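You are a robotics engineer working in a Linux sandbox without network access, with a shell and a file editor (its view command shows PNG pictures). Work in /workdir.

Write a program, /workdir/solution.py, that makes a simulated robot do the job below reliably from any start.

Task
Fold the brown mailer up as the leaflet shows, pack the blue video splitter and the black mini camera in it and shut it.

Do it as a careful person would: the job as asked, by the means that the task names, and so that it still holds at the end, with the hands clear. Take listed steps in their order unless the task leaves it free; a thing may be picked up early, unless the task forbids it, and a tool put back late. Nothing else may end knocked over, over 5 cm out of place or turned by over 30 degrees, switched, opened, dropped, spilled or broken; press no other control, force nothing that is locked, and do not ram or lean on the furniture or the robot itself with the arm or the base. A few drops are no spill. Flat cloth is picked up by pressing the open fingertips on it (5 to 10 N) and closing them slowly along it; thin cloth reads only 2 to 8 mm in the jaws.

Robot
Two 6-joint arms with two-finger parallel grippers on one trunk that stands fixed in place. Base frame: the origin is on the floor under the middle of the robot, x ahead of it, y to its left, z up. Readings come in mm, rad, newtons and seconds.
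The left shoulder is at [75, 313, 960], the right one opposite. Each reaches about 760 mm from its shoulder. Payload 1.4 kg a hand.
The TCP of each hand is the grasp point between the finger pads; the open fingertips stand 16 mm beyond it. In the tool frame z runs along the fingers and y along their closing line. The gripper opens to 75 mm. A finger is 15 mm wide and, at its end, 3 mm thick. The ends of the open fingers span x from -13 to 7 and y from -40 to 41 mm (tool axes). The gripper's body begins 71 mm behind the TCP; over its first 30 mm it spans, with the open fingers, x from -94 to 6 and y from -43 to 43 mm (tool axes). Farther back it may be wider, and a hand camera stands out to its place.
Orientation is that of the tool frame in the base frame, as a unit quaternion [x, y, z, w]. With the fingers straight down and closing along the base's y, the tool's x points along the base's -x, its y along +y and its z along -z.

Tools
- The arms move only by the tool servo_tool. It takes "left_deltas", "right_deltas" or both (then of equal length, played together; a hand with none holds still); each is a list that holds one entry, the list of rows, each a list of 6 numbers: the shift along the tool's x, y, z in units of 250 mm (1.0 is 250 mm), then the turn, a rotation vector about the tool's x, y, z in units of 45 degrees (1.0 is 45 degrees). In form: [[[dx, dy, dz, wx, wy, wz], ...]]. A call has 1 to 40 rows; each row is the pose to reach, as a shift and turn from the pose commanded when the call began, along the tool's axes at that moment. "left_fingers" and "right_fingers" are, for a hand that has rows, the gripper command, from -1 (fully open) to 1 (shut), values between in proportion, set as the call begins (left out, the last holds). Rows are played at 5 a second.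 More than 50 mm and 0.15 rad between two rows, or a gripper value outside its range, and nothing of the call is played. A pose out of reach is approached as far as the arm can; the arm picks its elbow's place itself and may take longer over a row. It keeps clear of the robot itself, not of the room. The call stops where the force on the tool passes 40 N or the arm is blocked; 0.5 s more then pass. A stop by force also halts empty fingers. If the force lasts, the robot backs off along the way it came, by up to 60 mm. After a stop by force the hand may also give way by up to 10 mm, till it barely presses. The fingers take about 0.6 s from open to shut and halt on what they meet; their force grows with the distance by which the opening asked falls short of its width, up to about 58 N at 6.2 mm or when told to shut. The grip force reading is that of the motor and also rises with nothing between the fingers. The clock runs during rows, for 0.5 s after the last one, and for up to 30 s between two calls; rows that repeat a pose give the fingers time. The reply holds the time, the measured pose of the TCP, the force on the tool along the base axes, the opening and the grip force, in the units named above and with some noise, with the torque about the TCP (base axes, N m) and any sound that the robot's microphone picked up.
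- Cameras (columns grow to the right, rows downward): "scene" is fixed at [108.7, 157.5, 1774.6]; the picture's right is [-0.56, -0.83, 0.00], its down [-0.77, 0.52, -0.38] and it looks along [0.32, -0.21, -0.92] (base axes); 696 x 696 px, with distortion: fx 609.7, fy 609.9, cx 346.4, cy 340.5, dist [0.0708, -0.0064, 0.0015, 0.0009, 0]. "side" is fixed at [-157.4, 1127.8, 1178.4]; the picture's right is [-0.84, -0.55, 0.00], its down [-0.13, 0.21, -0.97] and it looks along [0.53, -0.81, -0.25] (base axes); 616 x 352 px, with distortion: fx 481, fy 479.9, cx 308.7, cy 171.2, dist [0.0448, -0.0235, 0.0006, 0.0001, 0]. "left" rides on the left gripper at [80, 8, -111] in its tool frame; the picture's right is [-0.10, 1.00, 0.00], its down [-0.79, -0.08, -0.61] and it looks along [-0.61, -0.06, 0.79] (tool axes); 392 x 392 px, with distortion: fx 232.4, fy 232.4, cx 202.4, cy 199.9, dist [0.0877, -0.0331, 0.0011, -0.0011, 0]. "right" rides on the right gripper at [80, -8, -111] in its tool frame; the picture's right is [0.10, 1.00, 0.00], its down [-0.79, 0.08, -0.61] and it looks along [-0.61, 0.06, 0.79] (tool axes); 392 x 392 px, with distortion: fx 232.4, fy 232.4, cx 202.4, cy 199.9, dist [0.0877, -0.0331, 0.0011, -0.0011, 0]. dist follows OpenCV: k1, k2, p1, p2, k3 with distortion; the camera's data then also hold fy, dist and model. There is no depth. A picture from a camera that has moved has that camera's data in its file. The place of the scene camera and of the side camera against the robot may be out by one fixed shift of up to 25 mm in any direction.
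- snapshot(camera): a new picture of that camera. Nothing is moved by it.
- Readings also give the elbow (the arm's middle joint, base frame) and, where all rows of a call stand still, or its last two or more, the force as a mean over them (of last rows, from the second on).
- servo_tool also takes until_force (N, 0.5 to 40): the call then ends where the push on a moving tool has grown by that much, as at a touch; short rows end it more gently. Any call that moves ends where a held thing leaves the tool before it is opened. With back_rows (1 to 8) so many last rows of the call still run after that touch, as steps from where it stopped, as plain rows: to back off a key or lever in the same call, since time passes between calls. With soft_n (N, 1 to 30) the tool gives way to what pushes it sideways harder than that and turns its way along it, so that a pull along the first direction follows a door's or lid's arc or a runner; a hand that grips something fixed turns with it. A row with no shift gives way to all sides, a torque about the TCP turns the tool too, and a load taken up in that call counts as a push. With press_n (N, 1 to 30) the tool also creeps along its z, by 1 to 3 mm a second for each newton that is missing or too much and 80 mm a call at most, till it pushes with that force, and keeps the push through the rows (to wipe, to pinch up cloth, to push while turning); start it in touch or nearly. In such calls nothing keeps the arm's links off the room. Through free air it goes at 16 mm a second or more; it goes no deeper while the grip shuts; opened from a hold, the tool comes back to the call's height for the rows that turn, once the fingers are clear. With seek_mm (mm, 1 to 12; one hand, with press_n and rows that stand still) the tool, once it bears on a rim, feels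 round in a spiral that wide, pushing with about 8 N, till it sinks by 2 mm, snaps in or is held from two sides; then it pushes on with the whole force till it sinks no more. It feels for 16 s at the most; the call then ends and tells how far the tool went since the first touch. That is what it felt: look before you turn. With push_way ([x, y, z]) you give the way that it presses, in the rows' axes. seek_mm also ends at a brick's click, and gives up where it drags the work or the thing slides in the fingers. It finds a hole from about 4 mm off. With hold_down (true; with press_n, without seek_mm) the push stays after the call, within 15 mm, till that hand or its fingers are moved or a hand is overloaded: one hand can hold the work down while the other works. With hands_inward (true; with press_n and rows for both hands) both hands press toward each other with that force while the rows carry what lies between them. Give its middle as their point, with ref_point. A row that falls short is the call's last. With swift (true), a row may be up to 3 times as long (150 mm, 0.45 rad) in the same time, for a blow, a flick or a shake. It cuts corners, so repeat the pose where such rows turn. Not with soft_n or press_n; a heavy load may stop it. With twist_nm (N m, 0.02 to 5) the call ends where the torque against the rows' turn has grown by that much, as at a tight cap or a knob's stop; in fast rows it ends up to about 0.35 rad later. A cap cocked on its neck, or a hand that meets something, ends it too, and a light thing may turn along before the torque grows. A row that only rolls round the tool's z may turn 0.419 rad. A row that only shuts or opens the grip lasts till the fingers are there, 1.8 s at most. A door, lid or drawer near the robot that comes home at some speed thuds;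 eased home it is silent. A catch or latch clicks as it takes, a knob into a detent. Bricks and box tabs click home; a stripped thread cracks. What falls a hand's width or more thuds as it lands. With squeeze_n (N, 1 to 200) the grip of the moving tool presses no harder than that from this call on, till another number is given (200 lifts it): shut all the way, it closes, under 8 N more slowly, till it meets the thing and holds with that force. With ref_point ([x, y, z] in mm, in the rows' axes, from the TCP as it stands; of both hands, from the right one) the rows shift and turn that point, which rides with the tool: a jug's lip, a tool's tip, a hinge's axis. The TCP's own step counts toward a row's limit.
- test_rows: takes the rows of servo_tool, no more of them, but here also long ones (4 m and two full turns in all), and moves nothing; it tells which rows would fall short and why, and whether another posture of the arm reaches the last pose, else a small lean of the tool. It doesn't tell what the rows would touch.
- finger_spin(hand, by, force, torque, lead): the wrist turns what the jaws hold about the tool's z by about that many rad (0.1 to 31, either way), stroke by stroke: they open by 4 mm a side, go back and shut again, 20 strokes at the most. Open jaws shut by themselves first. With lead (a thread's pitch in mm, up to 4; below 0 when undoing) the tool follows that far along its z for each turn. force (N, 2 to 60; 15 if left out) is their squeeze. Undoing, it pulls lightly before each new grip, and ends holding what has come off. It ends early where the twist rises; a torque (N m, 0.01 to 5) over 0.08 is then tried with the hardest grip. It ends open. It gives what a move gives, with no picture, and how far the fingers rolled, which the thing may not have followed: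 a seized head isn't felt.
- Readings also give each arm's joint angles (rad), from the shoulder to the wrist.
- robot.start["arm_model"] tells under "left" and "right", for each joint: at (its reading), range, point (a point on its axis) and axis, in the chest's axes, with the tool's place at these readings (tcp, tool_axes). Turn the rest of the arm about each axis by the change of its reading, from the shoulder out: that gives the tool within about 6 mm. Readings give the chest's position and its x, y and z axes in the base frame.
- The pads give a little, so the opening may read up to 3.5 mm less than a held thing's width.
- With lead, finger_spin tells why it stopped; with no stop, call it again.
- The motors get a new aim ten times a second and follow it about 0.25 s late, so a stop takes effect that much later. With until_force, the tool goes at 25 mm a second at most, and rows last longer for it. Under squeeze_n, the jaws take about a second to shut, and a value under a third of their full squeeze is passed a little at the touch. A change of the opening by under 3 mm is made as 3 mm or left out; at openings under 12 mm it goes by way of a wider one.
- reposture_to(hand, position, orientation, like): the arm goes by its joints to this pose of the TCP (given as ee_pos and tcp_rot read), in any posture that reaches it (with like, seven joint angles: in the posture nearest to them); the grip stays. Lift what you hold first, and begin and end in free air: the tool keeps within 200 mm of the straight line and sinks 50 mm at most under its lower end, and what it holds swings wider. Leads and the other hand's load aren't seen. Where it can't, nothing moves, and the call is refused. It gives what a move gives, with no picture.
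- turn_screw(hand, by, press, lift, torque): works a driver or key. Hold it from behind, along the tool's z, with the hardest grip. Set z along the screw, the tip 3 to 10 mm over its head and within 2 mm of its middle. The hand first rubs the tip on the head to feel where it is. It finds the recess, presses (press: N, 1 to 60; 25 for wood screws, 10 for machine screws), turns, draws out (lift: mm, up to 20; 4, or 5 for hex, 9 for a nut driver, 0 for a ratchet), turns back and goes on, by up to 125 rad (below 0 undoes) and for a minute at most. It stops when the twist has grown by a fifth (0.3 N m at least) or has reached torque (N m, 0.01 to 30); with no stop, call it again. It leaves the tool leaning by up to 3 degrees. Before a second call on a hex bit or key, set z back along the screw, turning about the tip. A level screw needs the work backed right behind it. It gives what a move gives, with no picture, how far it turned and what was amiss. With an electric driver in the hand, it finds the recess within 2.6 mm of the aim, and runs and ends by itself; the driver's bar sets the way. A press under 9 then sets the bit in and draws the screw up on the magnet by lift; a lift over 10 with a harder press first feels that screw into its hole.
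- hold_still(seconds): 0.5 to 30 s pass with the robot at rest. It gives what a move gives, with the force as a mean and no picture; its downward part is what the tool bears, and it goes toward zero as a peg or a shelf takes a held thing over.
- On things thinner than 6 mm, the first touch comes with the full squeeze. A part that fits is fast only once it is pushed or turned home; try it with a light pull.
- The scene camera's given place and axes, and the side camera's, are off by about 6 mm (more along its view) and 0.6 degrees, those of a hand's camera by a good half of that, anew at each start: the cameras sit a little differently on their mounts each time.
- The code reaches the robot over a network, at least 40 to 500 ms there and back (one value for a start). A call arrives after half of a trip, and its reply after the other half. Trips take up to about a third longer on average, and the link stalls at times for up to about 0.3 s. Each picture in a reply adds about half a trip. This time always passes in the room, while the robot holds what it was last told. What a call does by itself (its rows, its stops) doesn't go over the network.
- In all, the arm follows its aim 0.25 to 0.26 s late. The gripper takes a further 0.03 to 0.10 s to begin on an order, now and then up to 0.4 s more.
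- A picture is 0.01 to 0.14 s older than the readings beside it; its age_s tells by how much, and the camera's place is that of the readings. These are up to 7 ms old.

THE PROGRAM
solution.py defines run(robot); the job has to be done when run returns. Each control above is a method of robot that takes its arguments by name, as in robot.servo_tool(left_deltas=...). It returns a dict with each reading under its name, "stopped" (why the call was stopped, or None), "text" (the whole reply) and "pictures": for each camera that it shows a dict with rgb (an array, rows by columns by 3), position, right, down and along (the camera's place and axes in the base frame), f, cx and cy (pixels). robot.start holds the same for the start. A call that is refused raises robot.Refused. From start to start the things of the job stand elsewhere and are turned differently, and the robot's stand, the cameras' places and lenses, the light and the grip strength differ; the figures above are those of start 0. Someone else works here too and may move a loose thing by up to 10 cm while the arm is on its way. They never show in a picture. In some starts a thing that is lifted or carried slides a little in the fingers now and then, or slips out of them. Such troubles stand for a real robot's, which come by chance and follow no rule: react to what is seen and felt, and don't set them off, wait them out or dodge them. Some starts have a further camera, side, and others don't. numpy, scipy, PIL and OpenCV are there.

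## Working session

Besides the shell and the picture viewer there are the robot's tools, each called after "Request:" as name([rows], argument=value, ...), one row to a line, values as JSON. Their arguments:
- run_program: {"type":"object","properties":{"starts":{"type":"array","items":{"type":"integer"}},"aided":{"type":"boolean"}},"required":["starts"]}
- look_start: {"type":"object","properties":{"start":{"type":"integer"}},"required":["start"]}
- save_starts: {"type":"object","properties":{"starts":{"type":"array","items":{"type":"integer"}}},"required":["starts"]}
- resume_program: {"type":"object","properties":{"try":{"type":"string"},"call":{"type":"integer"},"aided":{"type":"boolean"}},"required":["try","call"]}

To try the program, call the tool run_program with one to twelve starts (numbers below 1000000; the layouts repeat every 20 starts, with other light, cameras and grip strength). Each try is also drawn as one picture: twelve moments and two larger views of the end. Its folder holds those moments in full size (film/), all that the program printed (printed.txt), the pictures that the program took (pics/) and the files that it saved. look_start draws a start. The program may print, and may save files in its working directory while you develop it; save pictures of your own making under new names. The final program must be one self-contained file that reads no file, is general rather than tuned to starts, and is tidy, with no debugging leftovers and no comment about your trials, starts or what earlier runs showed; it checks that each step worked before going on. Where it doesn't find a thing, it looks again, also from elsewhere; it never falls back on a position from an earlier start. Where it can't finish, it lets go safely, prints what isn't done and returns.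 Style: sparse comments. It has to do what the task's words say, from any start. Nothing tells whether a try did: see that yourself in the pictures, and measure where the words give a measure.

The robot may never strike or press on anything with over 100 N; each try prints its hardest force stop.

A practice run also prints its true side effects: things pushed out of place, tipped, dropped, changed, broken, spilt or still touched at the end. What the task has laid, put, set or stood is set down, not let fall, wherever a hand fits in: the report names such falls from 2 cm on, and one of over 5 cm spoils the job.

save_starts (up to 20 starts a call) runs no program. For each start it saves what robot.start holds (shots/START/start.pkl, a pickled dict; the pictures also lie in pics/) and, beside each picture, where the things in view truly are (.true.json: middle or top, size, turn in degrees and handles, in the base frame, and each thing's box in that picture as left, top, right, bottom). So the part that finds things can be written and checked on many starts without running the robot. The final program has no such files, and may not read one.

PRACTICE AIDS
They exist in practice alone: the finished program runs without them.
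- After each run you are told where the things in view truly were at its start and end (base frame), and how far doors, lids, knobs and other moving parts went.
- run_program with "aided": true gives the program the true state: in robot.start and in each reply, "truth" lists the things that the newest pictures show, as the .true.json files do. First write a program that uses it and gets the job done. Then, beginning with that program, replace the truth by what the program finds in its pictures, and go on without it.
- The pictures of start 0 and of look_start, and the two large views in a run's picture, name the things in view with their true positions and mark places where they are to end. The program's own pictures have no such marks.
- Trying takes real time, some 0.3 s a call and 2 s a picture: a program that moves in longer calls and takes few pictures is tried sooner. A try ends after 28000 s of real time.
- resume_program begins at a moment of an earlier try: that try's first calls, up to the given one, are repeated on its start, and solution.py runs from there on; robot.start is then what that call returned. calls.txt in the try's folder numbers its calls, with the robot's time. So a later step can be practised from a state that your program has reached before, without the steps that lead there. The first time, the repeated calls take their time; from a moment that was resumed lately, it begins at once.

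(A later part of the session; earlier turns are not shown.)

```bash
cd /workdir; cat dev/p3_job.py dev/dbg.py dev/m1.py dev/m2.py; cat show.sh
```

```text
# ---------------------------------------------------------------- the job

U, V, Z = np.eye(3)
SIDE = {'left': -1, 'right': 1}
OTHER = {'left': 'right', 'right': 'left'}


def stance(h, yaw=0, front=0, out=0):
    """Hand orientation in the mailer's frame: camera turned outward, hand leaning to the front and outward."""
    s = SIDE[h]
    return ry(s * out) @ rx(front) @ rz(s * yaw - 90) @ np.diag([1., -1, -1])


def spoke(way, angle):
    return way * np.cos(np.radians(angle)) + Z * np.sin(np.radians(angle))


class Job:
    def __init__(self, robot):
        self.robot, self.body = robot, Body(robot)
        self.arm = self.body.arm
        self.origin, self.turn = np.zeros(3), np.eye(3)

    def world(self, p, O, f=(0, 0, 0), *own):
        return (self.origin + self.turn @ np.array(p, float), self.turn @ O, self.turn @ np.array(f, float), *own)

    def tip(self, h):
        return self.turn.T @ (self.arm[h].tip - self.origin)

    def aim(self, h):
        p, R, _ = self.arm[h].aim
        return self.turn.T @ (p - self.origin), self.turn.T @ R

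    def go(self, ways, jaws=None, **options):
        return self.body.move({h: [self.world(*w) for w in way] for h, way in ways.items()}, jaws, **options)

    def lean(self, h, points, yaw=0, out=0, least=0):
        """The least lean to the front at which the hand reaches all these points."""
        margin = lambda front: min(ik(h, *self.world(p, stance(h, yaw, front, out))[:2])[1] for p in points)
        leans = range(least, 56, 4)
        return next((a for a in leans if margin(a) > .12), max(leans, key=margin))

    def up(self, h, z=100):
        p, O = self.aim(h)
        return [((p[0], p[1], max(z, p[2])), O)]

    def press_way(self, h, u, v, O, force=18, z=100):
        return self.up(h, z) + [((u, v, z), O), ((u, v, 15), O), ((u, v, 3), O, -force * Z, 8)]

    def lift_edge(self, h, hinge, way, length, O, force=7, gap=7, upto=70):
        """Lands beside a flat panel, leans on its edge and raises it by friction."""
        hinge = vec(*hinge)
        spot = hinge + way * (length + gap)
        self.go({h: [(spot + 12 * Z, O)]})
        self.go({h: [(spot - 1.5 * Z, O, -2 * Z, 6)]})
        hinge[2] = self.tip(h)[2]
        self.go({h: [(hinge + way * (length - 2), O, -3 * way - 2.5 * Z, 3)]})
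        reach = (self.tip(h) - hinge) @ way
        self.go({h: [(hinge + way * (reach + 1), O, -4 * way - 2.5 * Z, 4), (hinge + way * (reach - 2), O, -force * way - 2 * Z, 3)]})
        reach = (self.tip(h) - hinge) @ way
        row = lambda a: (hinge + spoke(way, a) * (reach - 2), O,
                         -force * spoke(way, a) + spoke(way, a + 90) * min(force / 4.5, a / 10))
        self.go({h: [row(a) for a in (3, 8, 14, 20)]}, step=8)
        held = np.linalg.norm(self.tip(h) - hinge) > reach - 14
        if held:
            self.go({h: [row(a) for a in np.linspace(28, upto, 6)]}, step=12)
        end = self.tip(h)
        self.go({h: [(end + 3 * Z, O), (end + 14 * Z + 8 * way, O), (hinge + way * (length + 12) + Z * length * .85, O)]}, step=20)
        return held

    def crease_back_ear(self, h):
        s, o = SIDE[h], OTHER[h]
        hinge, way = vec(105 * s, 88, 0), s * U
        front = self.lean(h, [(172 * s, 88, 90), (65 * s, 88, 90)], out=10, least=4)
        O = lambda out: stance(h, 0, front, out)
        hold = stance(o, 15, self.lean(o, [(-55 * s, 35, 100)], 15, 12), 12)
        self.go({h: self.up(h) + [((170 * s, 88, 90), O(5))], o: self.press_way(o, -55 * s, 35, hold)}, {h: 0, o: 0})
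        self.lift_edge(h, hinge, way, 57, O(5))
        P = lambda a, out=20, r=36: (hinge + r * spoke(way, a), O(out))
        self.go({h: [((170 * s, 88, 10), O(20)), P(15, r=50), P(40, r=42), P(70), P(100), P(130, 10), P(155, 5),
                     ((66 * s, 88, 7), O(5), -4 * Z)]}, step=20, rest=6)
        self.go({h: [P(150, 5), P(120, 10), P(95, 10, 45), ((115 * s, 88, 90), O(10))]}, step=25)

    def ear_pose(self, h, wall, front):
        """The hand on a back ear, with the back wall at this angle."""
        O = stance(h, 0, front)
        return vec(105 * SIDE[h], 59, 1.5) + 52 * spoke(V, 46 + wall) + 10 * O[:, 2], O

    def take_ear(self, h, wall, front, also=None):
        p, O = self.ear_pose(h, wall, front)
        self.go({h: self.up(h) + [(p - 65 * O[:, 2], O), (p, O)], **(also or {})}, {h: 45})
        self.go({h: [(p, O)]}, {h: 0}, squeeze_n=12, rest=4)

    def square_up(self):
        front = self.lean('right', [(105, 95, 90)], least=0)
        hold = stance('left', 0, self.lean('left', [(-35, 5, 100)], out=5, least=8), 5)
        self.take_ear('right', 0, front, {'left': self.press_way('left', -35, 5, hold, 20)})
        pull = lambda a, f: (*self.ear_pose('right', a, front + a / 5), f * spoke(V, 136 + a))
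        self.go({'right': [pull(a, 6) for a in (12, 25, 40, 55, 70)]}, step=12, rest=4)
        self.go({'right': [pull(55, 0), pull(38, -1)]}, step=12)
        self.locate()
        self.take_ear('left', 38, self.lean('left', [(-105, 65, 110)], least=8))
        ends = {h: self.aim(h) for h in HANDS}
        yaw = np.degrees(np.arctan2(self.turn[1, 0], self.turn[0, 0]))
        start, goal = self.origin.copy(), vec(max(self.origin[0], 385), self.origin[1] + 10, 740)
        ways = {h: [] for h in HANDS}
        for k in np.linspace(.25, 1, 4):
            self.origin, self.turn = start + (goal - start) * k, rz(yaw + (-90 - yaw) * k)
            for h in HANDS:
                ways[h].append(self.world(*ends[h]))
        self.body.move(ways, step=15, turn=.06, rest=2)
        self.go({}, {h: 45 for h in HANDS}, rest=2)
        self.go({h: [(ends[h][0] - 60 * ends[h][1][:, 2], ends[h][1])] for h in HANDS})

    def front_wall(self):
        h, o = 'left', 'right'
        O = lambda front: stance(h, 90, front, 5)
        hold = stance(o, 60, 5, 12)
        self.go({h: self.up(h, 110) + [((-110, -60, 110), O(0)), ((-35, -135, 60), O(4))],
                 o: self.up(o, 110) + [((105, 10, 110), hold)] * 3 + [((40, 25, 100), hold), ((40, 25, 15), hold), ((40, 25, 3), hold, -20 * Z, 8)]},
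                {h: 0, o: 0}, squeeze_n=200)
        self.lift_edge(h, (-35, -59, 0), -V, 71, O(4), force=10, gap=self.gap)
        hinge = vec(-75, -59, 0)
        hold = stance(o, 60, 5, 18)
        self.go({h: [((-75, -142, 50), O(8))], o: [((40, 25, 20), hold), ((60, 25, 20), hold), ((60, 25, 3), hold, -18 * Z, 8)]})
        P = lambda a, front=10, out=10, r=52: (hinge + r * spoke(-V, a), stance(h, 90, front, out), 3 * spoke(-V, a + 90))
        self.go({h: [((-75, -138, 10), O(8)), P(20, r=62), P(45, r=56), P(70), P(100, 15), P(130, 15, 15)]}, step=20)
        self.go({h: [P(130, 15, 15)] * 4 + [P(150, 10, 15), ((-75, -8, 8), stance(h, 90, 5, 15), -7 * Z)],
                 o: [((60, 25, 40), hold), ((110, -10, 130), hold), ((170, -20, 130), hold)]}, step=25)
        self.body.wait(6)
        self.go({h: [P(150, 10)[:2], P(120)[:2], P(95)[:2], P(80, r=62)[:2], ((-75, -80, 110), O(10))]}, step=25)

    def front_ear(self, h):
        s, o = SIDE[h], OTHER[h]
        hold = stance(o, 90, 0, 18)
        grip = vec(-70 * s, -59, 36)
        hinge = vec(105 * s, -59, 38)
        O = stance(h, 15, 0, 10)
        P = lambda a, r=40: (hinge + r * vec(s * np.cos(np.radians(a)), np.sin(np.radians(a)), 0), O)
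        self.go({o: self.up(o, 110) + [(grip + (0, 5, 74), hold), (grip + 4 * V, hold)],
                 h: self.up(h, 110) + [(P(-45, 50)[0] + 72 * Z, O)]}, {o: 60, h: 0})
        self.go({o: [(grip, hold)]}, {o: 0}, rest=3)
        self.go({o: [(grip, hold, -10 * Z)], h: [P(-45, 50)]})
        self.go({h: [P(a) for a in (-15, 15, 45, 75, 105, 135, 155)] + [((66 * s, -52, 38), stance(h, 0, 0, 10), -3 * V)]}, step=20, rest=6)
        self.go({h: [P(150), P(120), P(95, 45), (P(90, 45)[0] + 72 * Z, O)]}, step=25)
        self.go({o: [(grip, hold)]}, {o: 50}, rest=1)
        self.go({o: [(grip + 74 * Z, hold)]})

    def hold_back_wall(self):
        front = self.lean('right', [(105, 65, 110)], least=10)
        hold = stance('left', 0, 22, 3)
        self.take_ear('right', 38, front, {'left': self.press_way('left', -35, -8, hold, 20, 110)})
        self.go({'right': [(*self.ear_pose('right', a, f), 5 * spoke(V, 136 + a)) for a, f in ((50, 20), (65, 30), (80, 38), (92, 40))]}, step=12)
        self.go({'right': [(*self.ear_pose('right', 92, 40), -14 * Z)]}, {'right': 0}, squeeze_n=200, rest=2)

    def side_wall(self, h):
        s = SIDE[h]
        v, way = -15, s * U
        O = lambda out, front=18: stance(h, 0, front, out)
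        self.go({h: self.up(h, 110) + [((200 * s, v - 10, 110), O(5)), ((260 * s, v, 50), O(5, 10))]}, {h: 0})
        self.lift_edge(h, (180 * s, v, 0), way, 72.5, O(5, 10), upto=68)
        foot, top = vec(108 * s, v, 0), vec(105 * s, v, 68)
        P = lambda a, r, out=20: (foot + r * spoke(way, a), O(out))
        self.go({h: [((262 * s, v, 10), O(20)), P(6, 135), P(14, 118), P(30, 110), P(50, 108), P(70, 108, 15), P(90, 108, 5)]}, step=20)
        self.go({h: [(vec(128 * s, v, 104), O(0))]}, {h: 75}, rest=1)
        lead = lambda b, width, r=40: (top + r * spoke(-way, 90 - b) + way * (width / 2 + 1), O(0))
        self.go({h: [lead(b, 75) for b in (45, 65, 85)]}, step=15)
        self.go({h: [lead(b, 75) for b in (100, 112)]}, step=15)
        self.go({h: [lead(128, 50)]}, {h: 50}, step=8)
        self.go({h: [lead(150, 28)]}, {h: 28}, step=8)
        self.go({h: [((105 * s, v, 28), O(0))]}, {h: 0}, rest=3)
import os,time,pickle,sys
np.set_printoptions(precision=0, suppress=True, linewidth=200)
def log(*a):
    with open('log.txt','a') as f: print(*a,file=f)
def startno():
    import re
    return int(re.search(r'start(\d+)',os.getcwd()).group(1))
def variant(): return startno()//20
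REC=[]; T0=time.time(); JOB=[]; CALLS=[0]
def things(r):
    t=r.get('truth',[]); return t['things'] if isinstance(t,dict) else t
def angles(r):
    return ' '.join(sorted(f"{''.join(w[0] for w in t['name'].split()[2:])}={t['now']:.0f}" for t in things(r) if 'mailer' in t['name'] and 'now' in t and abs(t['now'])>2.5))+' '+' '.join(f"@{t['centre'][0]:.0f},{t['centre'][1]:.0f},{t['yaw']:.0f}"+(f" tilt {t['tilt']}" if t.get('tilt') else '') for t in things(r) if t['name']=='brown mailer')
def v3(a): return ','.join('%.0f'%x for x in a)
class Spy:
    def __init__(s,r): s.r=r; s.start=r.start; s.Refused=r.Refused
    def __getattr__(s,n):
        f=getattr(s.r,n)
        def g(**k):
            r=f(**k); CALLS[0]+=1
            REC.append(dict(n=CALLS[0],call=n,args={a:b for a,b in k.items() if 'deltas' not in a},r={a:b for a,b in r.items() if a!='pictures'},wall=time.time()-T0,
                 frame=(JOB[0].origin.copy(),JOB[0].turn.copy()) if JOB else None))
            if r.get('text'):
                extra=[l for l in r['text'].split('\n') if l and not l.startswith(('left_','right_','chest','time_s','left joints','right joints','stops so far','picture'))]
                if extra and n!='snapshot': log('   TEXT',[e[:150] for e in extra])
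            return r
        return g
def where():
    f=sys._getframe(2)
    while f.f_code.co_name in('go','move','_m','wait','_w'): f=f.f_back
    return f.f_code.co_name[:10]+':'+str(f.f_lineno-f.f_code.co_firstlineno)
def line(b,hands):
    J=JOB[0]; o=[]
    for h in hands:
        A=b.arm[h]; o.append(f"{h[0].upper()} {v3(J.turn.T@(A.tip-J.origin))} e{v3(J.turn.T@(A.tip-A.aim[0]))} F{v3(J.turn.T@A.force)} w{A.width:.0f}")
    return f"#{CALLS[0]} {b.reply['time_s']:.0f}s "+' | '.join(o)+' '+angles(b.reply)
_move=Body.move
def _m(self,ways,jaws=None,**k):
    ok=_move(self,ways,jaws,**k)
    log(where(),line(self,[h for h in HANDS if h in ways or h in (jaws or {})]))
    return ok
Body.move=_m
_wait=Body.wait
def _w(self,s):
    _wait(self,s); log('wait',line(self,[]))
Body.wait=_w
def mark(job,name):
    st=dict(calls=CALLS[0],job={k:v for k,v in job.__dict__.items() if k not in('robot','body','arm','eyes')},arms={h:dict(a.__dict__) for h,a in job.arm.items()})
    pickle.dump(st,open(f'state_{name}.pkl','wb')); pickle.dump(REC,open('log.pkl','wb'))
    log('==',name,'call',CALLS[0],'wall %.0f'%(time.time()-T0))
def restore(job,path):
    st=pickle.load(open(path,'rb')); CALLS[0]=st['calls']; job.__dict__.update(st['job'])
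    for h,a in st['arms'].items(): job.arm[h].__dict__.update(a)
def true_frame(job):
    m=[t for t in things(job.body.reply) if t['name']=='brown mailer']
    if m: job.origin=vec(m[0]['centre'][0],m[0]['centre'][1],740); job.turn=rz(m[0]['yaw'])
def stages(robot,todo,resume=None):
    job=Job(Spy(robot)); JOB.append(job); names=[n for n,f in todo]; k=0
    if resume and 'dry' not in os.getcwd():
        restore(job,f'/workdir/runs/{resume[0]}/state_{resume[1]}.pkl'); k=names.index(resume[1])
    try:
        for n,f in todo[k:]:
            mark(job,n); f(job)
    finally: mark(job,'end')
Job.locate=true_frame
def run(robot):
    Job.gap=(3,5,3,6)[variant()%4]
    def S(f,*a):
        def g(j): j.locate(); f(j,*a)
        return g
    def peek(j): j.body.look('scene'); j.body.wait(.5)
    stages(robot,[('earL',S(Job.crease_back_ear,'left')),('earR',S(Job.crease_back_ear,'right')),('square',S(Job.square_up)),('p1',peek),
      ('front',S(Job.front_wall)),('p2',peek),('feL',S(Job.front_ear,'left')),('feR',S(Job.front_ear,'right')),('p3',peek),('back',S(Job.hold_back_wall)),('p4',peek),('sideL',S(Job.side_wall,'left')),('p5',peek)])
Job.locate=true_frame
def ang(j,key):
    for t in things(j.body.reply):
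        if t['name']=='brown mailer '+key: return t['now']
    return float('nan')
def trial(j,h,key,hinge,way,length,O,force,width=0,step=8,down=2,gap=7,face='outer',fine=False):
    hinge=vec(*hinge)
    off=vec(0,0,0)
    if width:
        y=O[:,1]*np.sign(O[:,1]@way)
        off=-y*width/2 if face=='inner' else y*width/2
    if face=='inner': length-=3
    G=lambda rows,**k:j.go({h:[(r[0]+off,*r[1:]) for r in rows]},**k)
    T=lambda:j.tip(h)-off
    spot=hinge+way*(length+gap)
    G([(spot+25*Z,O),(spot+12*Z,O)],jaws={h:width})
    G([(spot-1.5*Z,O,-2*Z,6)]); hinge[2]=T()[2]; p0=T()
    G([(hinge+way*(length-2),O,-3*way-2.5*Z,3)]); reach=(T()-hinge)@way; p1=T()
    G([(hinge+way*(reach+1),O,-3*way-2.5*Z,4),(hinge+way*(reach-2),O,-force*way-down*Z,3)]); reach=(T()-hinge)@way; p2=T(); F=j.turn.T@j.arm[h].force
    base=hinge+way*(reach-2); out=[]
    for z in ((2,4,6,8,12) if fine else (12,)):
        G([(base+z*Z,O,-force*way+Z*min(1,z/6),step)]); p=T()
        out.append('%.1f/%.1f/%.0f'%(p[2]-hinge[2],ang(j,key),(p-hinge)@way-reach))
    with open('trials.txt','a') as f: print(h[0],key,'w',width,face,'N',force,'st',step,'lean %.0f'%np.degrees(np.arcsin(-O[:,2]@way)),'| z0 %.1f gap %.0f slide %.1f,%.1f load %.1f,%.1f F %s |'%(p0[2],(p0-hinge)@way-length,(p1-hinge)@way-length,p1[2]-p0[2],reach-length,p2[2]-p0[2],v3(F)),*out,file=f)
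    G([(T()+10*Z,O)])
def probe(robot):
    rng=np.random.default_rng(1); out=[]
    b=Body(robot)
    for i in range(260):
        c=vec(rng.uniform(340,440),rng.uniform(-60,60),rng.uniform(760,800))
        P={}
        for h in HANDS:
            s=SIDE[h]; O=rz(-90)@stance(h,rng.choice([0,0,30,60,90,90]),rng.uniform(-5,35),rng.uniform(-5,35))
            P[h]=O
        a=np.radians(rng.uniform(-70,70)); d=vec(np.sin(a),np.cos(a),rng.uniform(-.4,.6)); d/=np.linalg.norm(d)
        d[2]=max(d[2],0)
        rows={'right':[(c,P['right'])]*36,'left':[(c+d*(330-10*k),P['left']) for k in range(36)]}
        if min(ik(h,*rows[h][0])[1] for h in HANDS)<.05: continue
        args={h+'_deltas':[[b.arm[h].delta(r,b.arm[h].sent).tolist() for r in rows[h]]] for h in HANDS}
        try: t=robot.test_rows(**args)['text']
        except robot.Refused as e: t='REFUSED '+str(e)
        out.append((rows,t))
    pickle.dump(out,open('probe.pkl','wb'))
def run(robot):
    Vn=variant()%4
    if Vn==3 and 'dry' not in os.getcwd(): return probe(robot)
    j=Job(Spy(robot)); JOB.append(j); j.locate()
    if Vn in(0,1):
        h,o,s='right','left',1
        front=j.lean(h,[(172,88,90),(65,88,90)],out=10,least=4); O=lambda out,f=front:stance(h,0,f,out)
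        hold=stance(o,15,j.lean(o,[(-55,35,100)],15,12),12)
        j.go({h:j.up(h)+[((170,88,90),O(5))],o:j.press_way(o,-55,35,hold)},{h:0,o:0})
        T=lambda out,force,f=front,**k:trial(j,h,'right back ear',(105,88,0),U,57,O(out,f),force,**k)
        if Vn==0:
            T(5,7,fine=True);T(5,4,fine=True);T(5,4);T(5,7);T(5,10);T(12,4);T(12,7);T(20,4);T(20,7);T(-3,7);T(5,7,step=2);T(5,7,step=20);T(5,7,f=0);T(5,7,f=15)
        else:
            k=dict(width=60,face='inner')
            T(10,7,fine=True,**k);T(10,4,**k);T(10,7,**k);T(10,10,**k);T(20,4,**k);T(20,7,**k);T(30,4,**k);T(30,7,**k);T(10,7,f=0,**k)
            k=dict(width=20,face='outer')
            T(-8,7,**k);T(-8,4,**k)
    if Vn==2:
        h,o='left','right'; hold=stance(o,60,0,25)
        j.go({h:j.up(h)+[((-60,-135,90),stance(h,90,4,15))],o:j.press_way(o,55,35,hold,22)},{h:0,o:0})
        T=lambda front,force,out=15,**k:trial(j,h,'front wall',(-60,-59,0),-V,71,stance(h,90,front,out),force,gap=4,**k)
        T(5,8,fine=True);T(5,6);T(5,10);T(15,6);T(15,10)
        k=dict(width=60,face='inner')
        T(10,8,fine=True,**k);T(10,6,**k);T(10,10,**k);T(20,6,**k);T(20,10,**k)
cd /workdir; date; N=$(ls runs | tail -1 | cut -d_ -f1); for R in $(ls -d runs/${N}_*); do echo "== $R"; cut -c1-${1:-200} $R/log.txt; done
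```

View /workdir/start0/pics/000_scene.png

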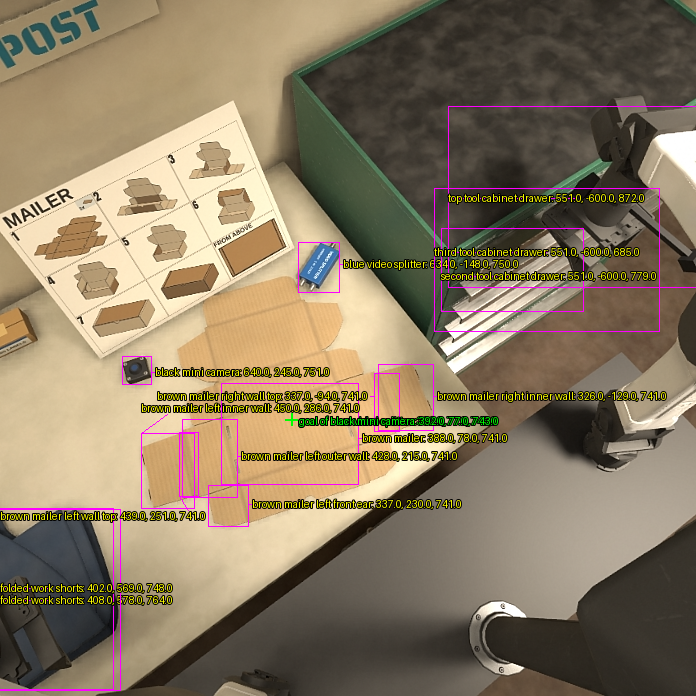

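View /workdir/v/leaf.png

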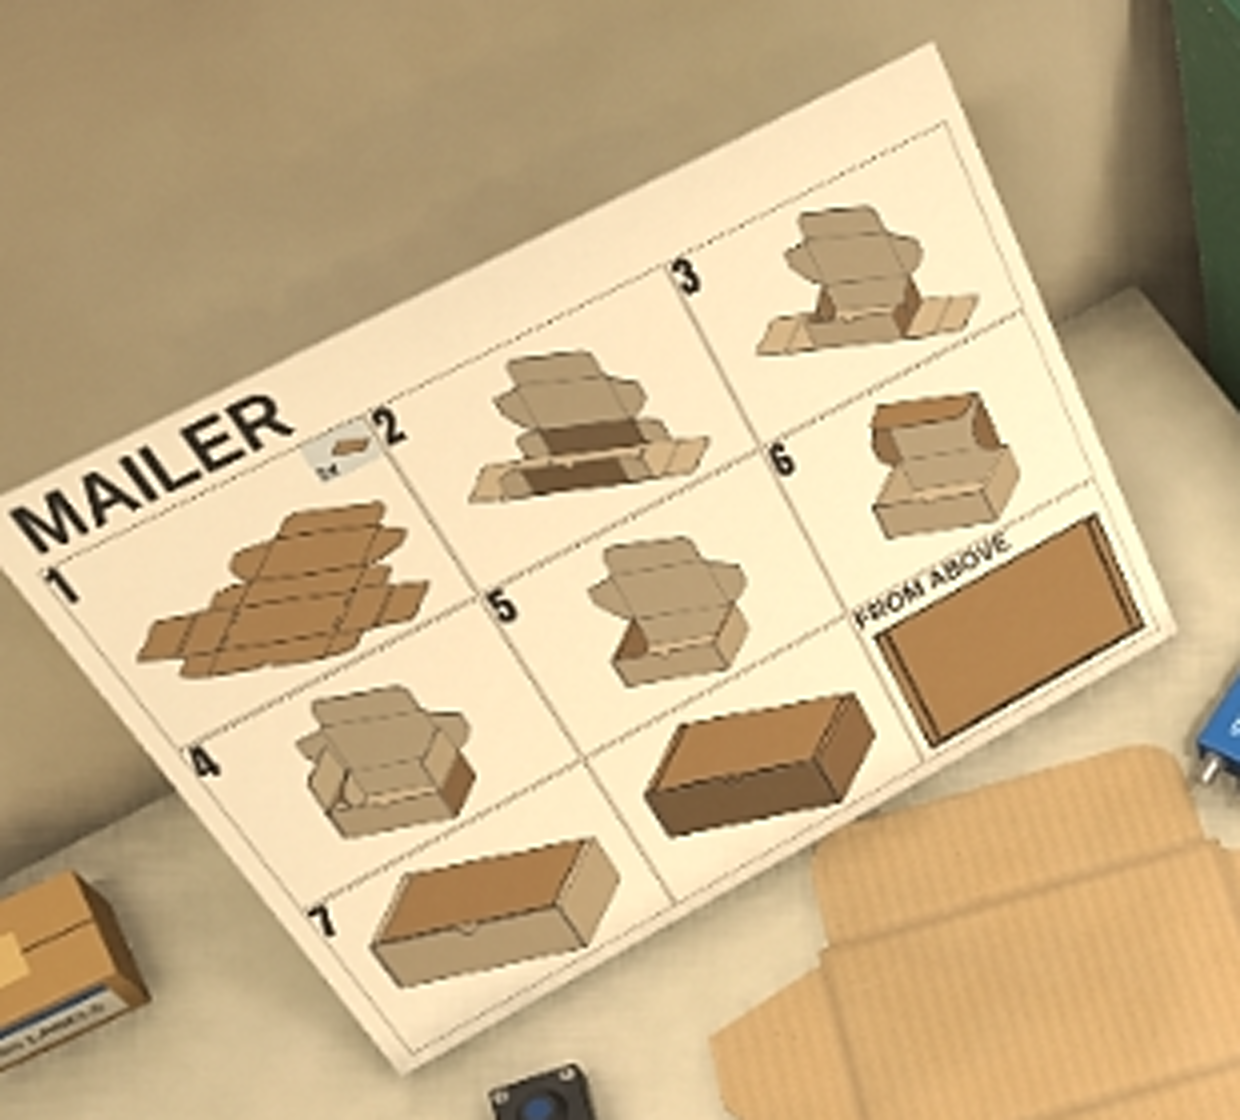

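View /workdir/v/blank.png

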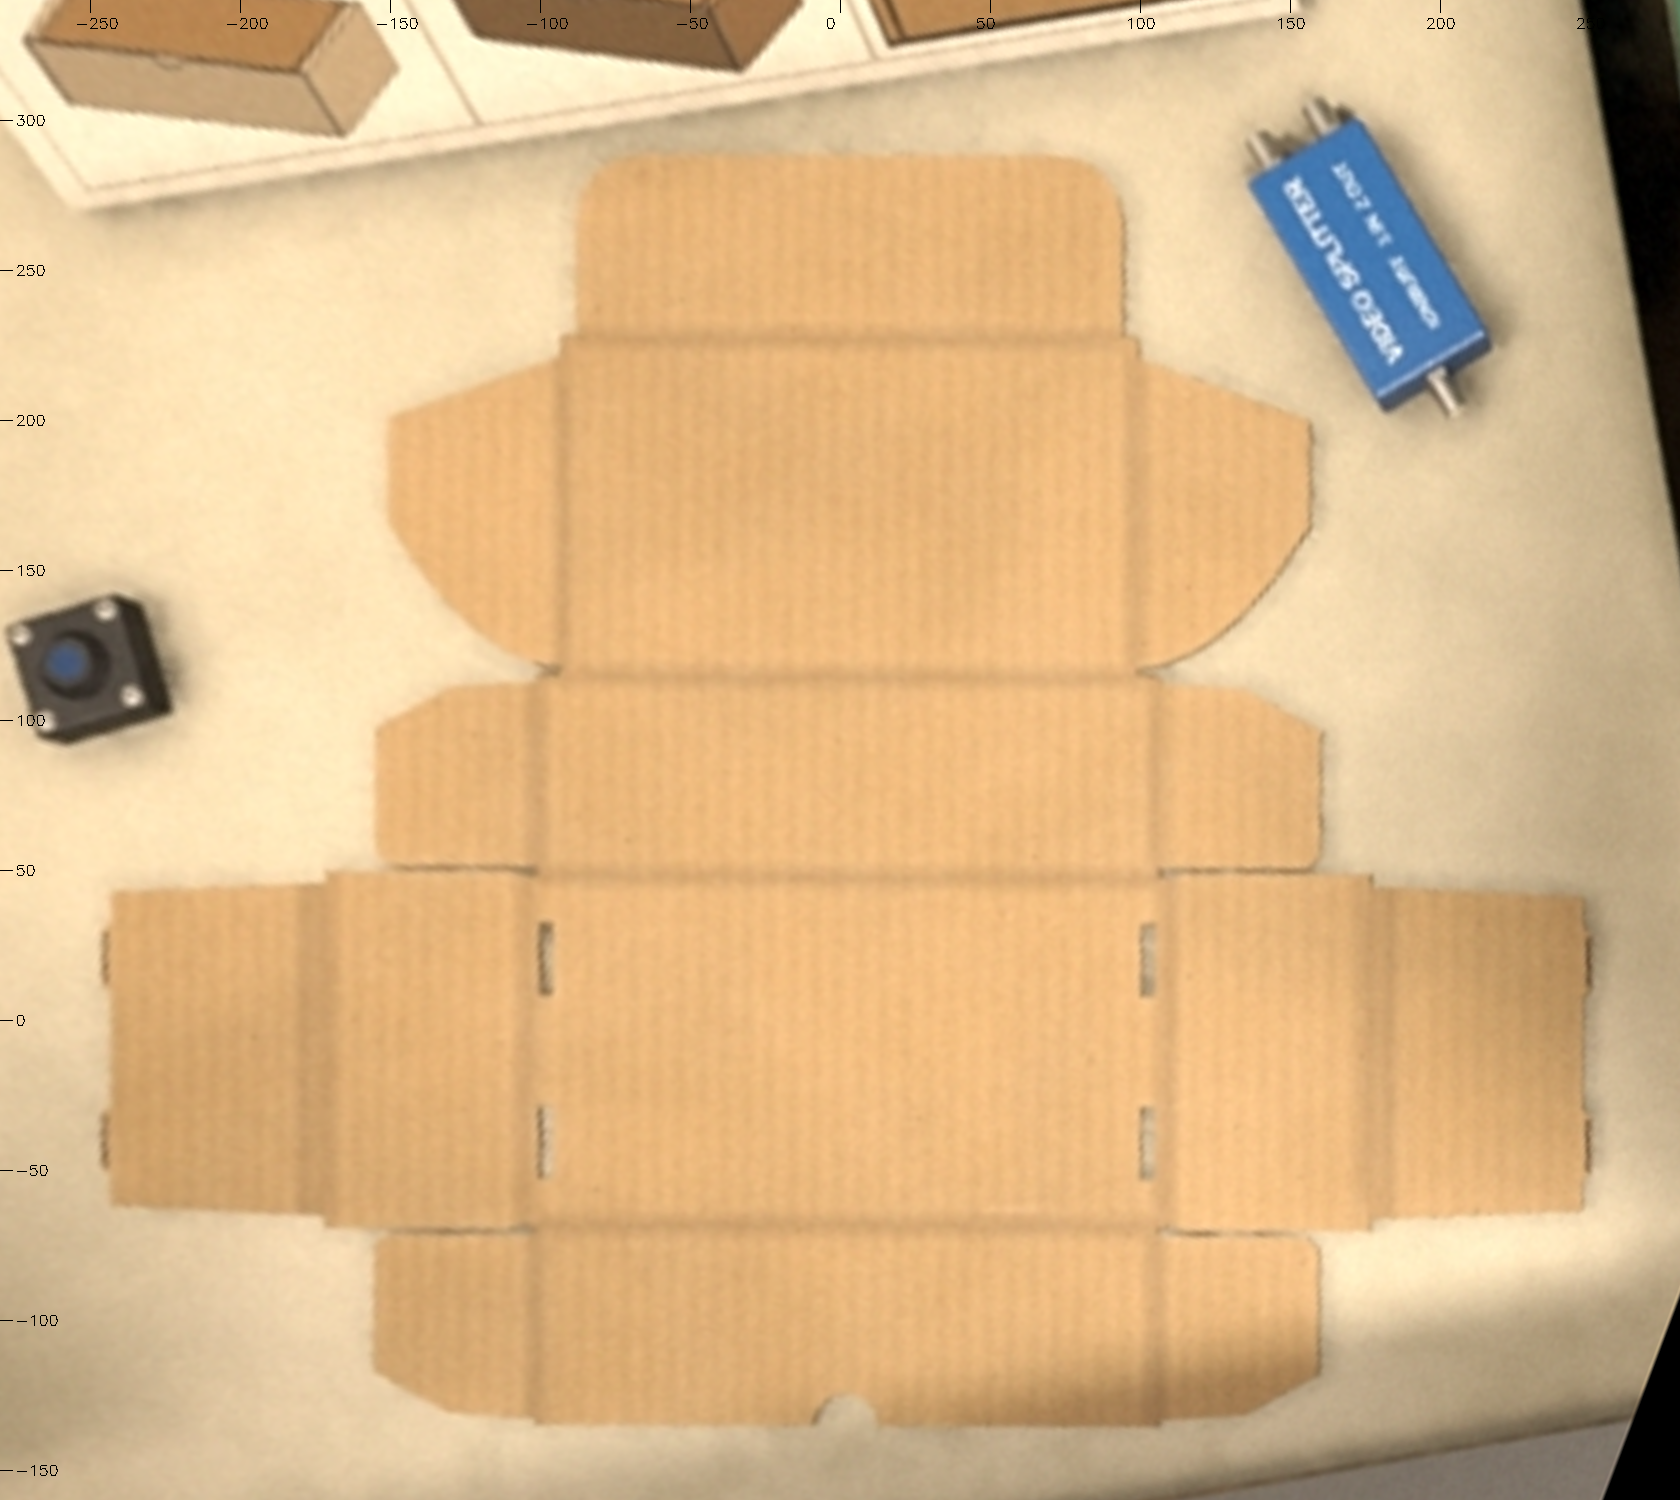

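```bash
cd /workdir; for r in 009_start0 009_start20 009_start3; do echo == $r; cut -c1-170 runs/$r/log.txt | head -34; done; cat runs/010_start*/trials.txt
```

```text
== 009_start0
== earL call 0 wall 0
crease_bac:6 #1 5s L -168,88,91 e2,0,1 F-0,-5,0 w0 | R 64,33,0 e9,-2,-3 F1,0,20 w0  @388,78,-107
lift_edge:4 #2 6s L -168,89,11 e1,1,-1 F0,0,0 w0  @388,78,-107
lift_edge:5 #3 8s L -167,87,-1 e2,-1,1 F-0,-2,5 w0  @388,78,-107
lift_edge:7 #4 10s L -160,88,-0 e0,-0,1 F-4,-0,2 w0  @388,78,-107
lift_edge:9 #5 11s L -157,87,0 e0,-1,1 F-7,-7,1 w0  @388,78,-107
lift_edge:13 #6 13s L -155,87,13 e-3,-1,-3 F-8,0,-1 w0 lbe=13 @388,78,-107
lift_edge:16 #7 15s L -136,88,44 e-14,0,-3 F-6,0,6 w0 lbe=52 @388,78,-107
lift_edge:18 #8 17s L -176,89,49 e-2,1,2 F1,-6,0 w0 lbe=23 @388,78,-107
crease_bac:9 #9 21s L -74,88,7 e-8,0,-0 F-1,2,6 w0 lbe=172 @388,78,-107
crease_bac:11 #10 23s L -118,88,87 e-3,-0,-3 F1,2,-1 w0 lbe=94 @388,78,-107
== earR call 10 wall 43
crease_bac:6 #11 26s L -56,30,1 e-1,-5,-2 F0,1,19 w0 | R 169,91,90 e-1,3,0 F-2,1,-1 w0 lbe=94 @387,77,-107
lift_edge:4 #12 28s R 169,88,11 e-0,0,-1 F-1,1,1 w0 lbe=94 @387,77,-107
lift_edge:5 #13 30s R 171,87,-1 e2,-1,0 F-0,2,6 w0 lbe=94 @387,77,-107
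lift_edge:7 #14 31s R 162,87,-1 e2,-1,0 F7,-3,4 w0 lbe=94 @387,77,-107
lift_edge:9 #15 32s R 161,87,-1 e1,-1,1 F9,1,4 w0 lbe=94 @387,77,-107
lift_edge:13 #16 34s R 109,98,32 e-46,10,15 F0,0,-2 w0 lbe=94 @387,77,-107
lift_edge:18 #17 36s R 174,89,45 e0,1,-2 F-3,4,-1 w0 lbe=94 @387,77,-107
crease_bac:9 #18 41s R 73,85,2 e7,-3,-5 F4,-2,4 w0 lbe=94 @387,77,-107
crease_bac:11 #19 43s R 117,88,87 e2,0,-3 F1,-3,-1 w0 lbe=94 @387,77,-107
== square call 19 wall 78
take_ear:2 #20 47s L -37,-4,1 e-2,-9,-2 F1,2,23 w0 | R 106,96,28 e1,0,-1 F0,1,1 w45 lbe=94 @387,77,-107
take_ear:3 #21 51s R 106,94,25 e1,-1,-4 F-0,-0,1 w0 lbe=94 @387,77,-107
square_up:5 #22 55s R 120,-1,26 e15,-40,-13 F-2,2,-2 w0 lbe=94 @387,77,-107
square_up:6 #23 56s R 104,74,45 e-1,8,2 F2,-3,0 w0 lbe=94 @387,77,-107
take_ear:2 #24 59s L -106,66,41 e-1,0,-2 F0,-3,1 w46 lbe=94 @387,81,-107
take_ear:3 #25 64s L -107,65,38 e-2,-1,-5 F-0,-1,2 w3 lbe=91 @389,78,-105
square_up:17 #26 67s L -106,64,41 e-1,-2,-2 F1,3,-1 w3 | R 106,66,44 e1,0,1 F2,-4,1 w0 lbe=90 @388,85,-88 tilt 1
square_up:18 #27 68s L -106,65,42 e-1,-1,-2 F1,3,-1 w45 | R 105,66,42 e-0,1,-1 F1,0,0 w45 lbe=90 @388,86,-88
square_up:19 #28 70s L -104,56,103 e1,-1,0 F0,0,-2 w45 | R 103,59,104 e-2,1,1 F0,-0,-1 w45 lbe=90 @388,86,-88
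== p1 call 28 wall 123
wait #30 72s  lbe=90 @388,86,-88
== front call 30 wall 127
== 009_start20
== earL call 0 wall 0
crease_bac:6 #1 5s L -171,88,92 e-1,-0,2 F1,-6,-1 w0 | R 64,32,0 e9,-3,-3 F0,2,21 w0  @388,78,-107
lift_edge:4 #2 7s L -169,88,10 e0,0,-2 F1,-8,1 w0  @388,78,-107
lift_edge:5 #3 8s L -169,87,-1 e-0,-1,0 F1,-3,5 w0  @388,78,-107
lift_edge:7 #4 10s L -159,88,-0 e1,0,1 F-4,-0,2 w0  @388,78,-107
lift_edge:9 #5 11s L -157,88,0 e0,-0,2 F-8,2,1 w0  @388,78,-107
lift_edge:13 #6 13s L -155,88,13 e-3,-0,-3 F-8,2,-1 w0 lbe=12 @388,78,-107
lift_edge:16 #7 15s L -138,89,42 e-16,1,-4 F-7,1,4 w0 lbe=50 @388,78,-107
lift_edge:18 #8 17s L -176,91,50 e-2,3,3 F2,-6,1 w0 lbe=22 @388,78,-107
crease_bac:9 #9 22s L -75,88,6 e-9,-0,-1 F-2,2,6 w0 lbe=172 @388,78,-107
crease_bac:11 #10 24s L -116,86,88 e-1,-2,-2 F1,-2,-2 w0 lbe=95 @388,78,-107
== earR call 10 wall 49
crease_bac:6 #11 28s L -54,31,0 e1,-4,-3 F-0,3,21 w0 | R 169,87,89 e-1,-1,-1 F-2,2,-0 w0 lbe=95 @387,78,-107
lift_edge:4 #12 29s R 169,88,10 e-0,-0,-2 F-1,2,0 w0 lbe=95 @387,78,-107
lift_edge:5 #13 31s R 171,86,-1 e2,-2,0 F-2,1,5 w0 lbe=95 @387,78,-107
lift_edge:7 #14 32s R 161,86,-1 e1,-2,0 F8,-4,4 w0 lbe=95 @387,78,-107
lift_edge:9 #15 34s R 160,86,-1 e0,-2,1 F10,-1,4 w0 lbe=95 @387,78,-107
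lift_edge:13 #16 35s R 110,97,29 e-45,9,12 F-1,1,-0 w0 lbe=95 @387,78,-107
lift_edge:18 #17 38s R 173,88,45 e-1,0,-2 F-4,3,-1 w0 lbe=95 @387,78,-107
crease_bac:9 #18 42s R 74,84,2 e8,-4,-5 F3,-2,4 w0 lbe=95 @387,78,-107
crease_bac:11 #19 44s R 115,88,90 e-0,-0,0 F-3,3,-2 w0 lbe=95 @387,78,-107
== square call 19 wall 88
take_ear:2 #20 48s L -36,-4,1 e-1,-9,-2 F-0,-2,23 w0 | R 104,94,29 e-1,-1,-0 F-0,1,1 w45 lbe=95 @387,78,-107
take_ear:3 #21 53s R 106,92,24 e1,-3,-5 F2,-2,0 w0 lbe=95 @387,78,-107
square_up:5 #22 57s R 120,-2,25 e15,-41,-13 F-3,2,-2 w0 lbe=95 @387,78,-107
square_up:6 #23 58s R 105,71,44 e-0,5,0 F2,-3,1 w0 lbe=95 @387,78,-107
take_ear:2 #24 62s L -106,64,41 e-1,-1,-2 F0,-6,1 w45 lbe=95 @387,80,-107
take_ear:3 #25 66s L -107,63,39 e-2,-3,-4 F1,-3,-0 w3 lbe=91 @389,79,-106
square_up:17 #26 69s L -106,62,40 e-1,-4,-3 F2,3,-1 w3 | R 105,64,44 e0,-2,1 F2,-2,1 w0 lbe=90 @388,87,-88
square_up:18 #27 71s L -106,64,41 e-1,-2,-2 F1,0,-1 w45 | R 105,64,44 e0,-2,1 F3,-4,-1 w44 lbe=90 @388,87,-88
square_up:19 #28 72s L -105,59,104 e0,1,1 F-1,0,-2 w45 | R 105,57,102 e-0,-1,-1 F0,1,-2 w44 lbe=90 @388,87,-88
== p1 call 28 wall 135
wait #30 74s  lbe=90 @388,87,-88
== front call 30 wall 138
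== 009_start3
== earL call 0 wall 0
crease_bac:6 #1 5s L -169,87,90 e1,-1,0 F0,-4,0 w0 | R 60,29,2 e5,-6,-1 F-0,1,22 w0  @355,16,-100
lift_edge:4 #2 6s L -168,86,12 e1,-2,-0 F-0,-4,1 w0  @355,16,-100
lift_edge:5 #3 8s L -168,85,-1 e1,-3,1 F-1,1,7 w0  @355,16,-100
lift_edge:7 #4 9s L -159,87,-0 e1,-1,0 F-4,-4,3 w0  @355,16,-100
lift_edge:9 #5 10s L -158,87,0 e-0,-1,1 F-8,-4,3 w0  @355,16,-100
lift_edge:13 #6 12s L -156,88,15 e-3,-0,-2 F-8,3,-1 w0 lbe=15 @355,16,-100
lift_edge:16 #7 13s L -135,87,46 e-12,-1,-1 F-7,-2,5 w0 lbe=57 @355,16,-100
lift_edge:18 #8 15s L -176,87,46 e-2,-1,-2 F1,2,0 w0 lbe=25 @355,16,-100
crease_bac:9 #9 19s L -71,88,7 e-5,0,0 F-2,-4,5 w0 lbe=172 @355,16,-100
crease_bac:11 #10 21s L -116,87,89 e-1,-1,-1 F0,2,-2 w0 lbe=94 @355,16,-100
== earR call 10 wall 41
crease_bac:6 #11 24s L -57,27,1 e-2,-8,-2 F-1,1,19 w0 | R 171,89,88 e1,1,-2 F-1,1,-0 w0 lbe=94 @355,15,-100
lift_edge:4 #12 25s R 170,88,10 e1,-0,-2 F0,0,1 w0 lbe=94 @355,15,-100
lift_edge:5 #13 27s R 172,87,0 e3,-1,2 F2,-1,7 w0 lbe=94 @355,15,-100
lift_edge:7 #14 28s R 165,86,1 e5,-2,1 F6,-2,6 w0 lbe=94 @355,15,-100
lift_edge:9 #15 29s R 154,88,2 e-9,0,2 F9,-5,4 w0 lbe=94 @355,15,-100
lift_edge:13 #16 31s R 152,89,13 e3,1,-3 F8,1,-2 w0 lbe=94 rbe=10 @355,16,-100
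lift_edge:16 #17 33s R 139,88,38 e18,-0,-7 F6,0,4 w0 lbe=94 rbe=41 @355,16,-100
lift_edge:18 #18 34s R 175,87,46 e1,-1,-2 F-1,2,-1 w0 lbe=94 rbe=16 @355,16,-100
crease_bac:9 #19 39s R 149,85,-1 e83,-3,-8 F15,-0,6 w0 lbe=93 rbe=4 @356,18,-100
crease_bac:11 #20 40s R 116,87,90 e1,-1,-0 F-1,-0,-2 w0 lbe=93 rbe=28 @356,18,-100
== square call 20 wall 82
take_ear:2 #21 44s L -42,-5,1 e-7,-10,-2 F-1,-2,23 w0 | R 105,95,28 e-0,-0,-1 F0,-1,2 w45 lbe=93 rbe=28 @355,18,-100
take_ear:3 #22 48s R 107,93,24 e2,-2,-5 F1,-2,0 w0 lbe=93 rbe=28 @355,18,-100
square_up:5 #23 51s R 121,-6,26 e16,-45,-13 F-2,2,-1 w0 lbe=93 rbe=28 @355,18,-100
square_up:6 #24 53s R 103,74,44 e-2,8,1 F-0,0,-0 w0 lbe=93 rbe=28 @355,18,-100
take_ear:2 #25 56s L -105,63,40 e-0,-3,-4 F-2,-6,0 w45 lbe=93 rbe=28 @356,22,-100
take_ear:3 #26 60s L -108,64,40 e-3,-2,-4 F-2,-1,1 w3 lbe=89 rbe=28 @355,17,-100
square_up:17 #27 61s L -105,64,42 e0,-1,-2 F-1,-3,-0 w3 | R 106,67,43 e1,-0,-0 F2,-3,0 w0 lbe=87 rbe=28 @382,25,-92 tilt 1
square_up:18 #28 63s L -106,66,42 e-1,-0,-2 F1,1,0 w44 | R 106,67,43 e1,-0,-0 F-0,-2,0 w46 lbe=87 rbe=28 @382,25,-92
square_up:19 #29 64s L -105,57,103 e0,-1,0 F-1,-2,-1 w44 | R 105,59,102 e0,0,-0 F-1,2,-1 w46 lbe=87 rbe=28 @382,25,-92
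== p1 call 29 wall 119
wait #31 65s  lbe=87 rbe=28 @382,25,-92
r right back ear w 0 outer N 7 st 8 lean 5 | z0 160.0 gap 162 slide -26.7,-2.8 load -76.8,5.9 F -1,1,0 | 18.7/0.0/-55 20.9/0.0/-56 23.5/0.0/-56 27.0/0.0/-57 30.9/0.0/-57
r right back ear w 0 outer N 4 st 8 lean 5 | z0 0.7 gap -2 slide -31.2,1.8 load -70.3,5.6 F -1,1,0 | 16.3/-0.0/-43 18.7/-0.0/-46 21.0/-0.0/-46 22.7/-0.0/-45 27.8/-0.0/-45
r right back ear w 0 outer N 4 st 8 lean 5 | z0 -1.5 gap -3 slide -26.3,1.3 load -62.2,3.3 F 2,2,1 | 28.4/-0.0/-45
r right back ear w 0 outer N 7 st 8 lean 5 | z0 -1.5 gap -3 slide -29.4,0.9 load -90.2,12.2 F 5,-4,0 | 40.8/0.0/-69
r right back ear w 0 outer N 10 st 8 lean 5 | z0 -1.7 gap -2 slide -16.6,0.4 load -95.5,18.7 F 4,-5,1 | 52.8/0.0/-90
r right back ear w 0 outer N 4 st 8 lean 12 | z0 -2.4 gap -1 slide -19.2,0.4 load -54.1,1.5 F 3,-2,1 | 27.0/0.0/-45
r right back ear w 0 outer N 7 st 8 lean 12 | z0 -2.5 gap -4 slide -29.0,1.8 load -85.6,12.9 F 3,-3,0 | 43.7/0.0/-66
r right back ear w 0 outer N 4 st 8 lean 20 | z0 -3.3 gap -4 slide -27.8,0.2 load -61.7,3.5 F 2,-2,2 | 30.0/0.0/-43
r right back ear w 0 outer N 7 st 8 lean 20 | z0 -3.2 gap -4 slide -23.5,2.8 load -55.8,10.3 F 2,-2,2 | 36.4/0.0/-44
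r right back ear w 0 outer N 7 st 8 lean -3 | z0 -0.2 gap 11 slide 3.1,0.3 load -36.9,2.5 F 4,-4,2 | 24.6/0.0/-51
r right back ear w 0 outer N 7 st 2 lean 5 | z0 -0.9 gap 14 slide -3.2,0.1 load -45.8,9.4 F 4,-2,1 | 28.6/0.0/-52
r right back ear w 0 outer N 7 st 20 lean 5 | z0 -1.3 gap 13 slide 3.0,0.6 load -40.7,6.7 F 4,-3,2 | 28.4/0.0/-52
r right back ear w 0 outer N 7 st 8 lean 5 | z0 -1.1 gap 13 slide -6.3,0.3 load -50.2,6.6 F 0,-1,1 | 28.4/0.0/-50
r right back ear w 0 outer N 7 st 8 lean 5 | z0 -1.3 gap 13 slide 3.7,0.6 load -40.3,9.7 F 3,-2,1 | 32.4/0.0/-57
r right back ear w 60 inner N 7 st 8 lean 10 | z0 140.4 gap 207 slide -23.7,-0.6 load -70.6,12.8 F 2,-2,-0 | 26.7/0.0/-53 28.5/0.0/-53 30.8/0.0/-52 30.9/0.0/-52 32.8/0.0/-52
r right back ear w 60 inner N 4 st 8 lean 10 | z0 2.0 gap 2 slide -25.6,3.7 load -58.9,6.0 F 3,-1,1 | 33.2/-0.0/-43
r right back ear w 60 inner N 7 st 8 lean 10 | z0 0.4 gap -0 slide -25.7,2.1 load -81.3,17.4 F 3,-3,1 | 46.8/0.0/-66
r right back ear w 60 inner N 10 st 8 lean 10 | z0 -0.8 gap 9 slide -13.0,1.2 load -80.1,22.2 F 3,-4,0 | 54.3/0.0/-79
r right back ear w 60 inner N 4 st 8 lean 20 | z0 -1.3 gap 9 slide -13.9,2.2 load -36.2,8.4 F 1,-1,1 | 29.1/0.0/-30
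r right back ear w 60 inner N 7 st 8 lean 20 | z0 -1.5 gap 9 slide -13.3,2.5 load -53.2,16.5 F 1,-1,0 | 47.1/0.0/-51
r right back ear w 60 inner N 4 st 8 lean 30 | z0 -2.5 gap 11 slide -11.7,3.6 load -29.1,6.5 F 2,-3,1 | 23.6/0.0/-25
r right back ear w 60 inner N 7 st 8 lean 30 | z0 -2.4 gap 9 slide -11.6,3.0 load -43.4,16.0 F 1,-3,-0 | 45.4/0.0/-43
r right back ear w 60 inner N 7 st 8 lean 10 | z0 -0.2 gap 8 slide -16.3,1.8 load -63.0,14.1 F 1,-0,0 | 40.9/0.0/-54
r right back ear w 20 outer N 7 st 8 lean -8 | z0 0.4 gap 6 slide -21.8,-0.8 load -75.8,4.2 F 2,-2,2 | 29.3/-0.0/-59
r right back ear w 20 outer N 4 st 8 lean -8 | z0 0.6 gap 14 slide -23.1,-1.0 load -55.5,2.4 F 4,-2,1 | 23.5/0.0/-35
l front wall w 0 outer N 8 st 8 lean 5 | z0 1.1 gap 11 slide -5.2,1.4 load -15.4,1.8 F -1,-10,2 | 15.5/-0.0/-48 36.3/0.0/-83 38.8/0.0/-84 41.4/0.0/-83 45.0/0.0/-83
l front wall w 0 outer N 6 st 8 lean 5 | z0 1.3 gap 9 slide 7.0,-0.1 load -48.2,14.1 F 1,-1,1 | 33.1/0.0/-63
l front wall w 0 outer N 10 st 8 lean 5 | z0 0.9 gap 11 slide 10.0,-0.1 load -78.8,28.8 F 0,-0,-1 | 55.8/0.0/-99
l front wall w 0 outer N 6 st 8 lean 15 | z0 1.6 gap 13 slide 11.0,0.5 load -38.4,19.6 F -0,-3,2 | 41.0/0.0/-59
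l front wall w 0 outer N 10 st 8 lean 15 | z0 1.6 gap 11 slide 9.0,0.7 load -70.9,39.8 F -0,-0,-4 | 67.4/0.0/-96
l front wall w 60 inner N 8 st 8 lean 10 | z0 0.8 gap 10 slide 8.1,-0.5 load -60.5,26.5 F -1,-2,-1 | 39.7/0.0/-78 42.0/0.0/-80 46.7/0.0/-81 48.7/0.0/-81 52.6/0.0/-81
l front wall w 60 inner N 6 st 8 lean 10 | z0 0.9 gap 9 slide 7.5,-0.4 load -43.4,17.1 F -1,1,0 | 37.5/0.0/-61
l front wall w 60 inner N 10 st 8 lean 10 | z0 1.0 gap 11 slide -15.4,3.1 load -21.6,3.2 F -2,-14,5 | 63.9/0.0/-95
l front wall w 60 inner N 6 st 8 lean 20 | z0 1.5 gap 10 slide 8.2,-0.3 load -37.2,22.5 F 1,-2,-0 | 45.3/0.0/-58
l front wall w 60 inner N 10 st 8 lean 20 | z0 1.6 gap 12 slide 9.5,-0.1 load -67.2,43.8 F -0,-1,3 | 72.5/0.0/-89
```

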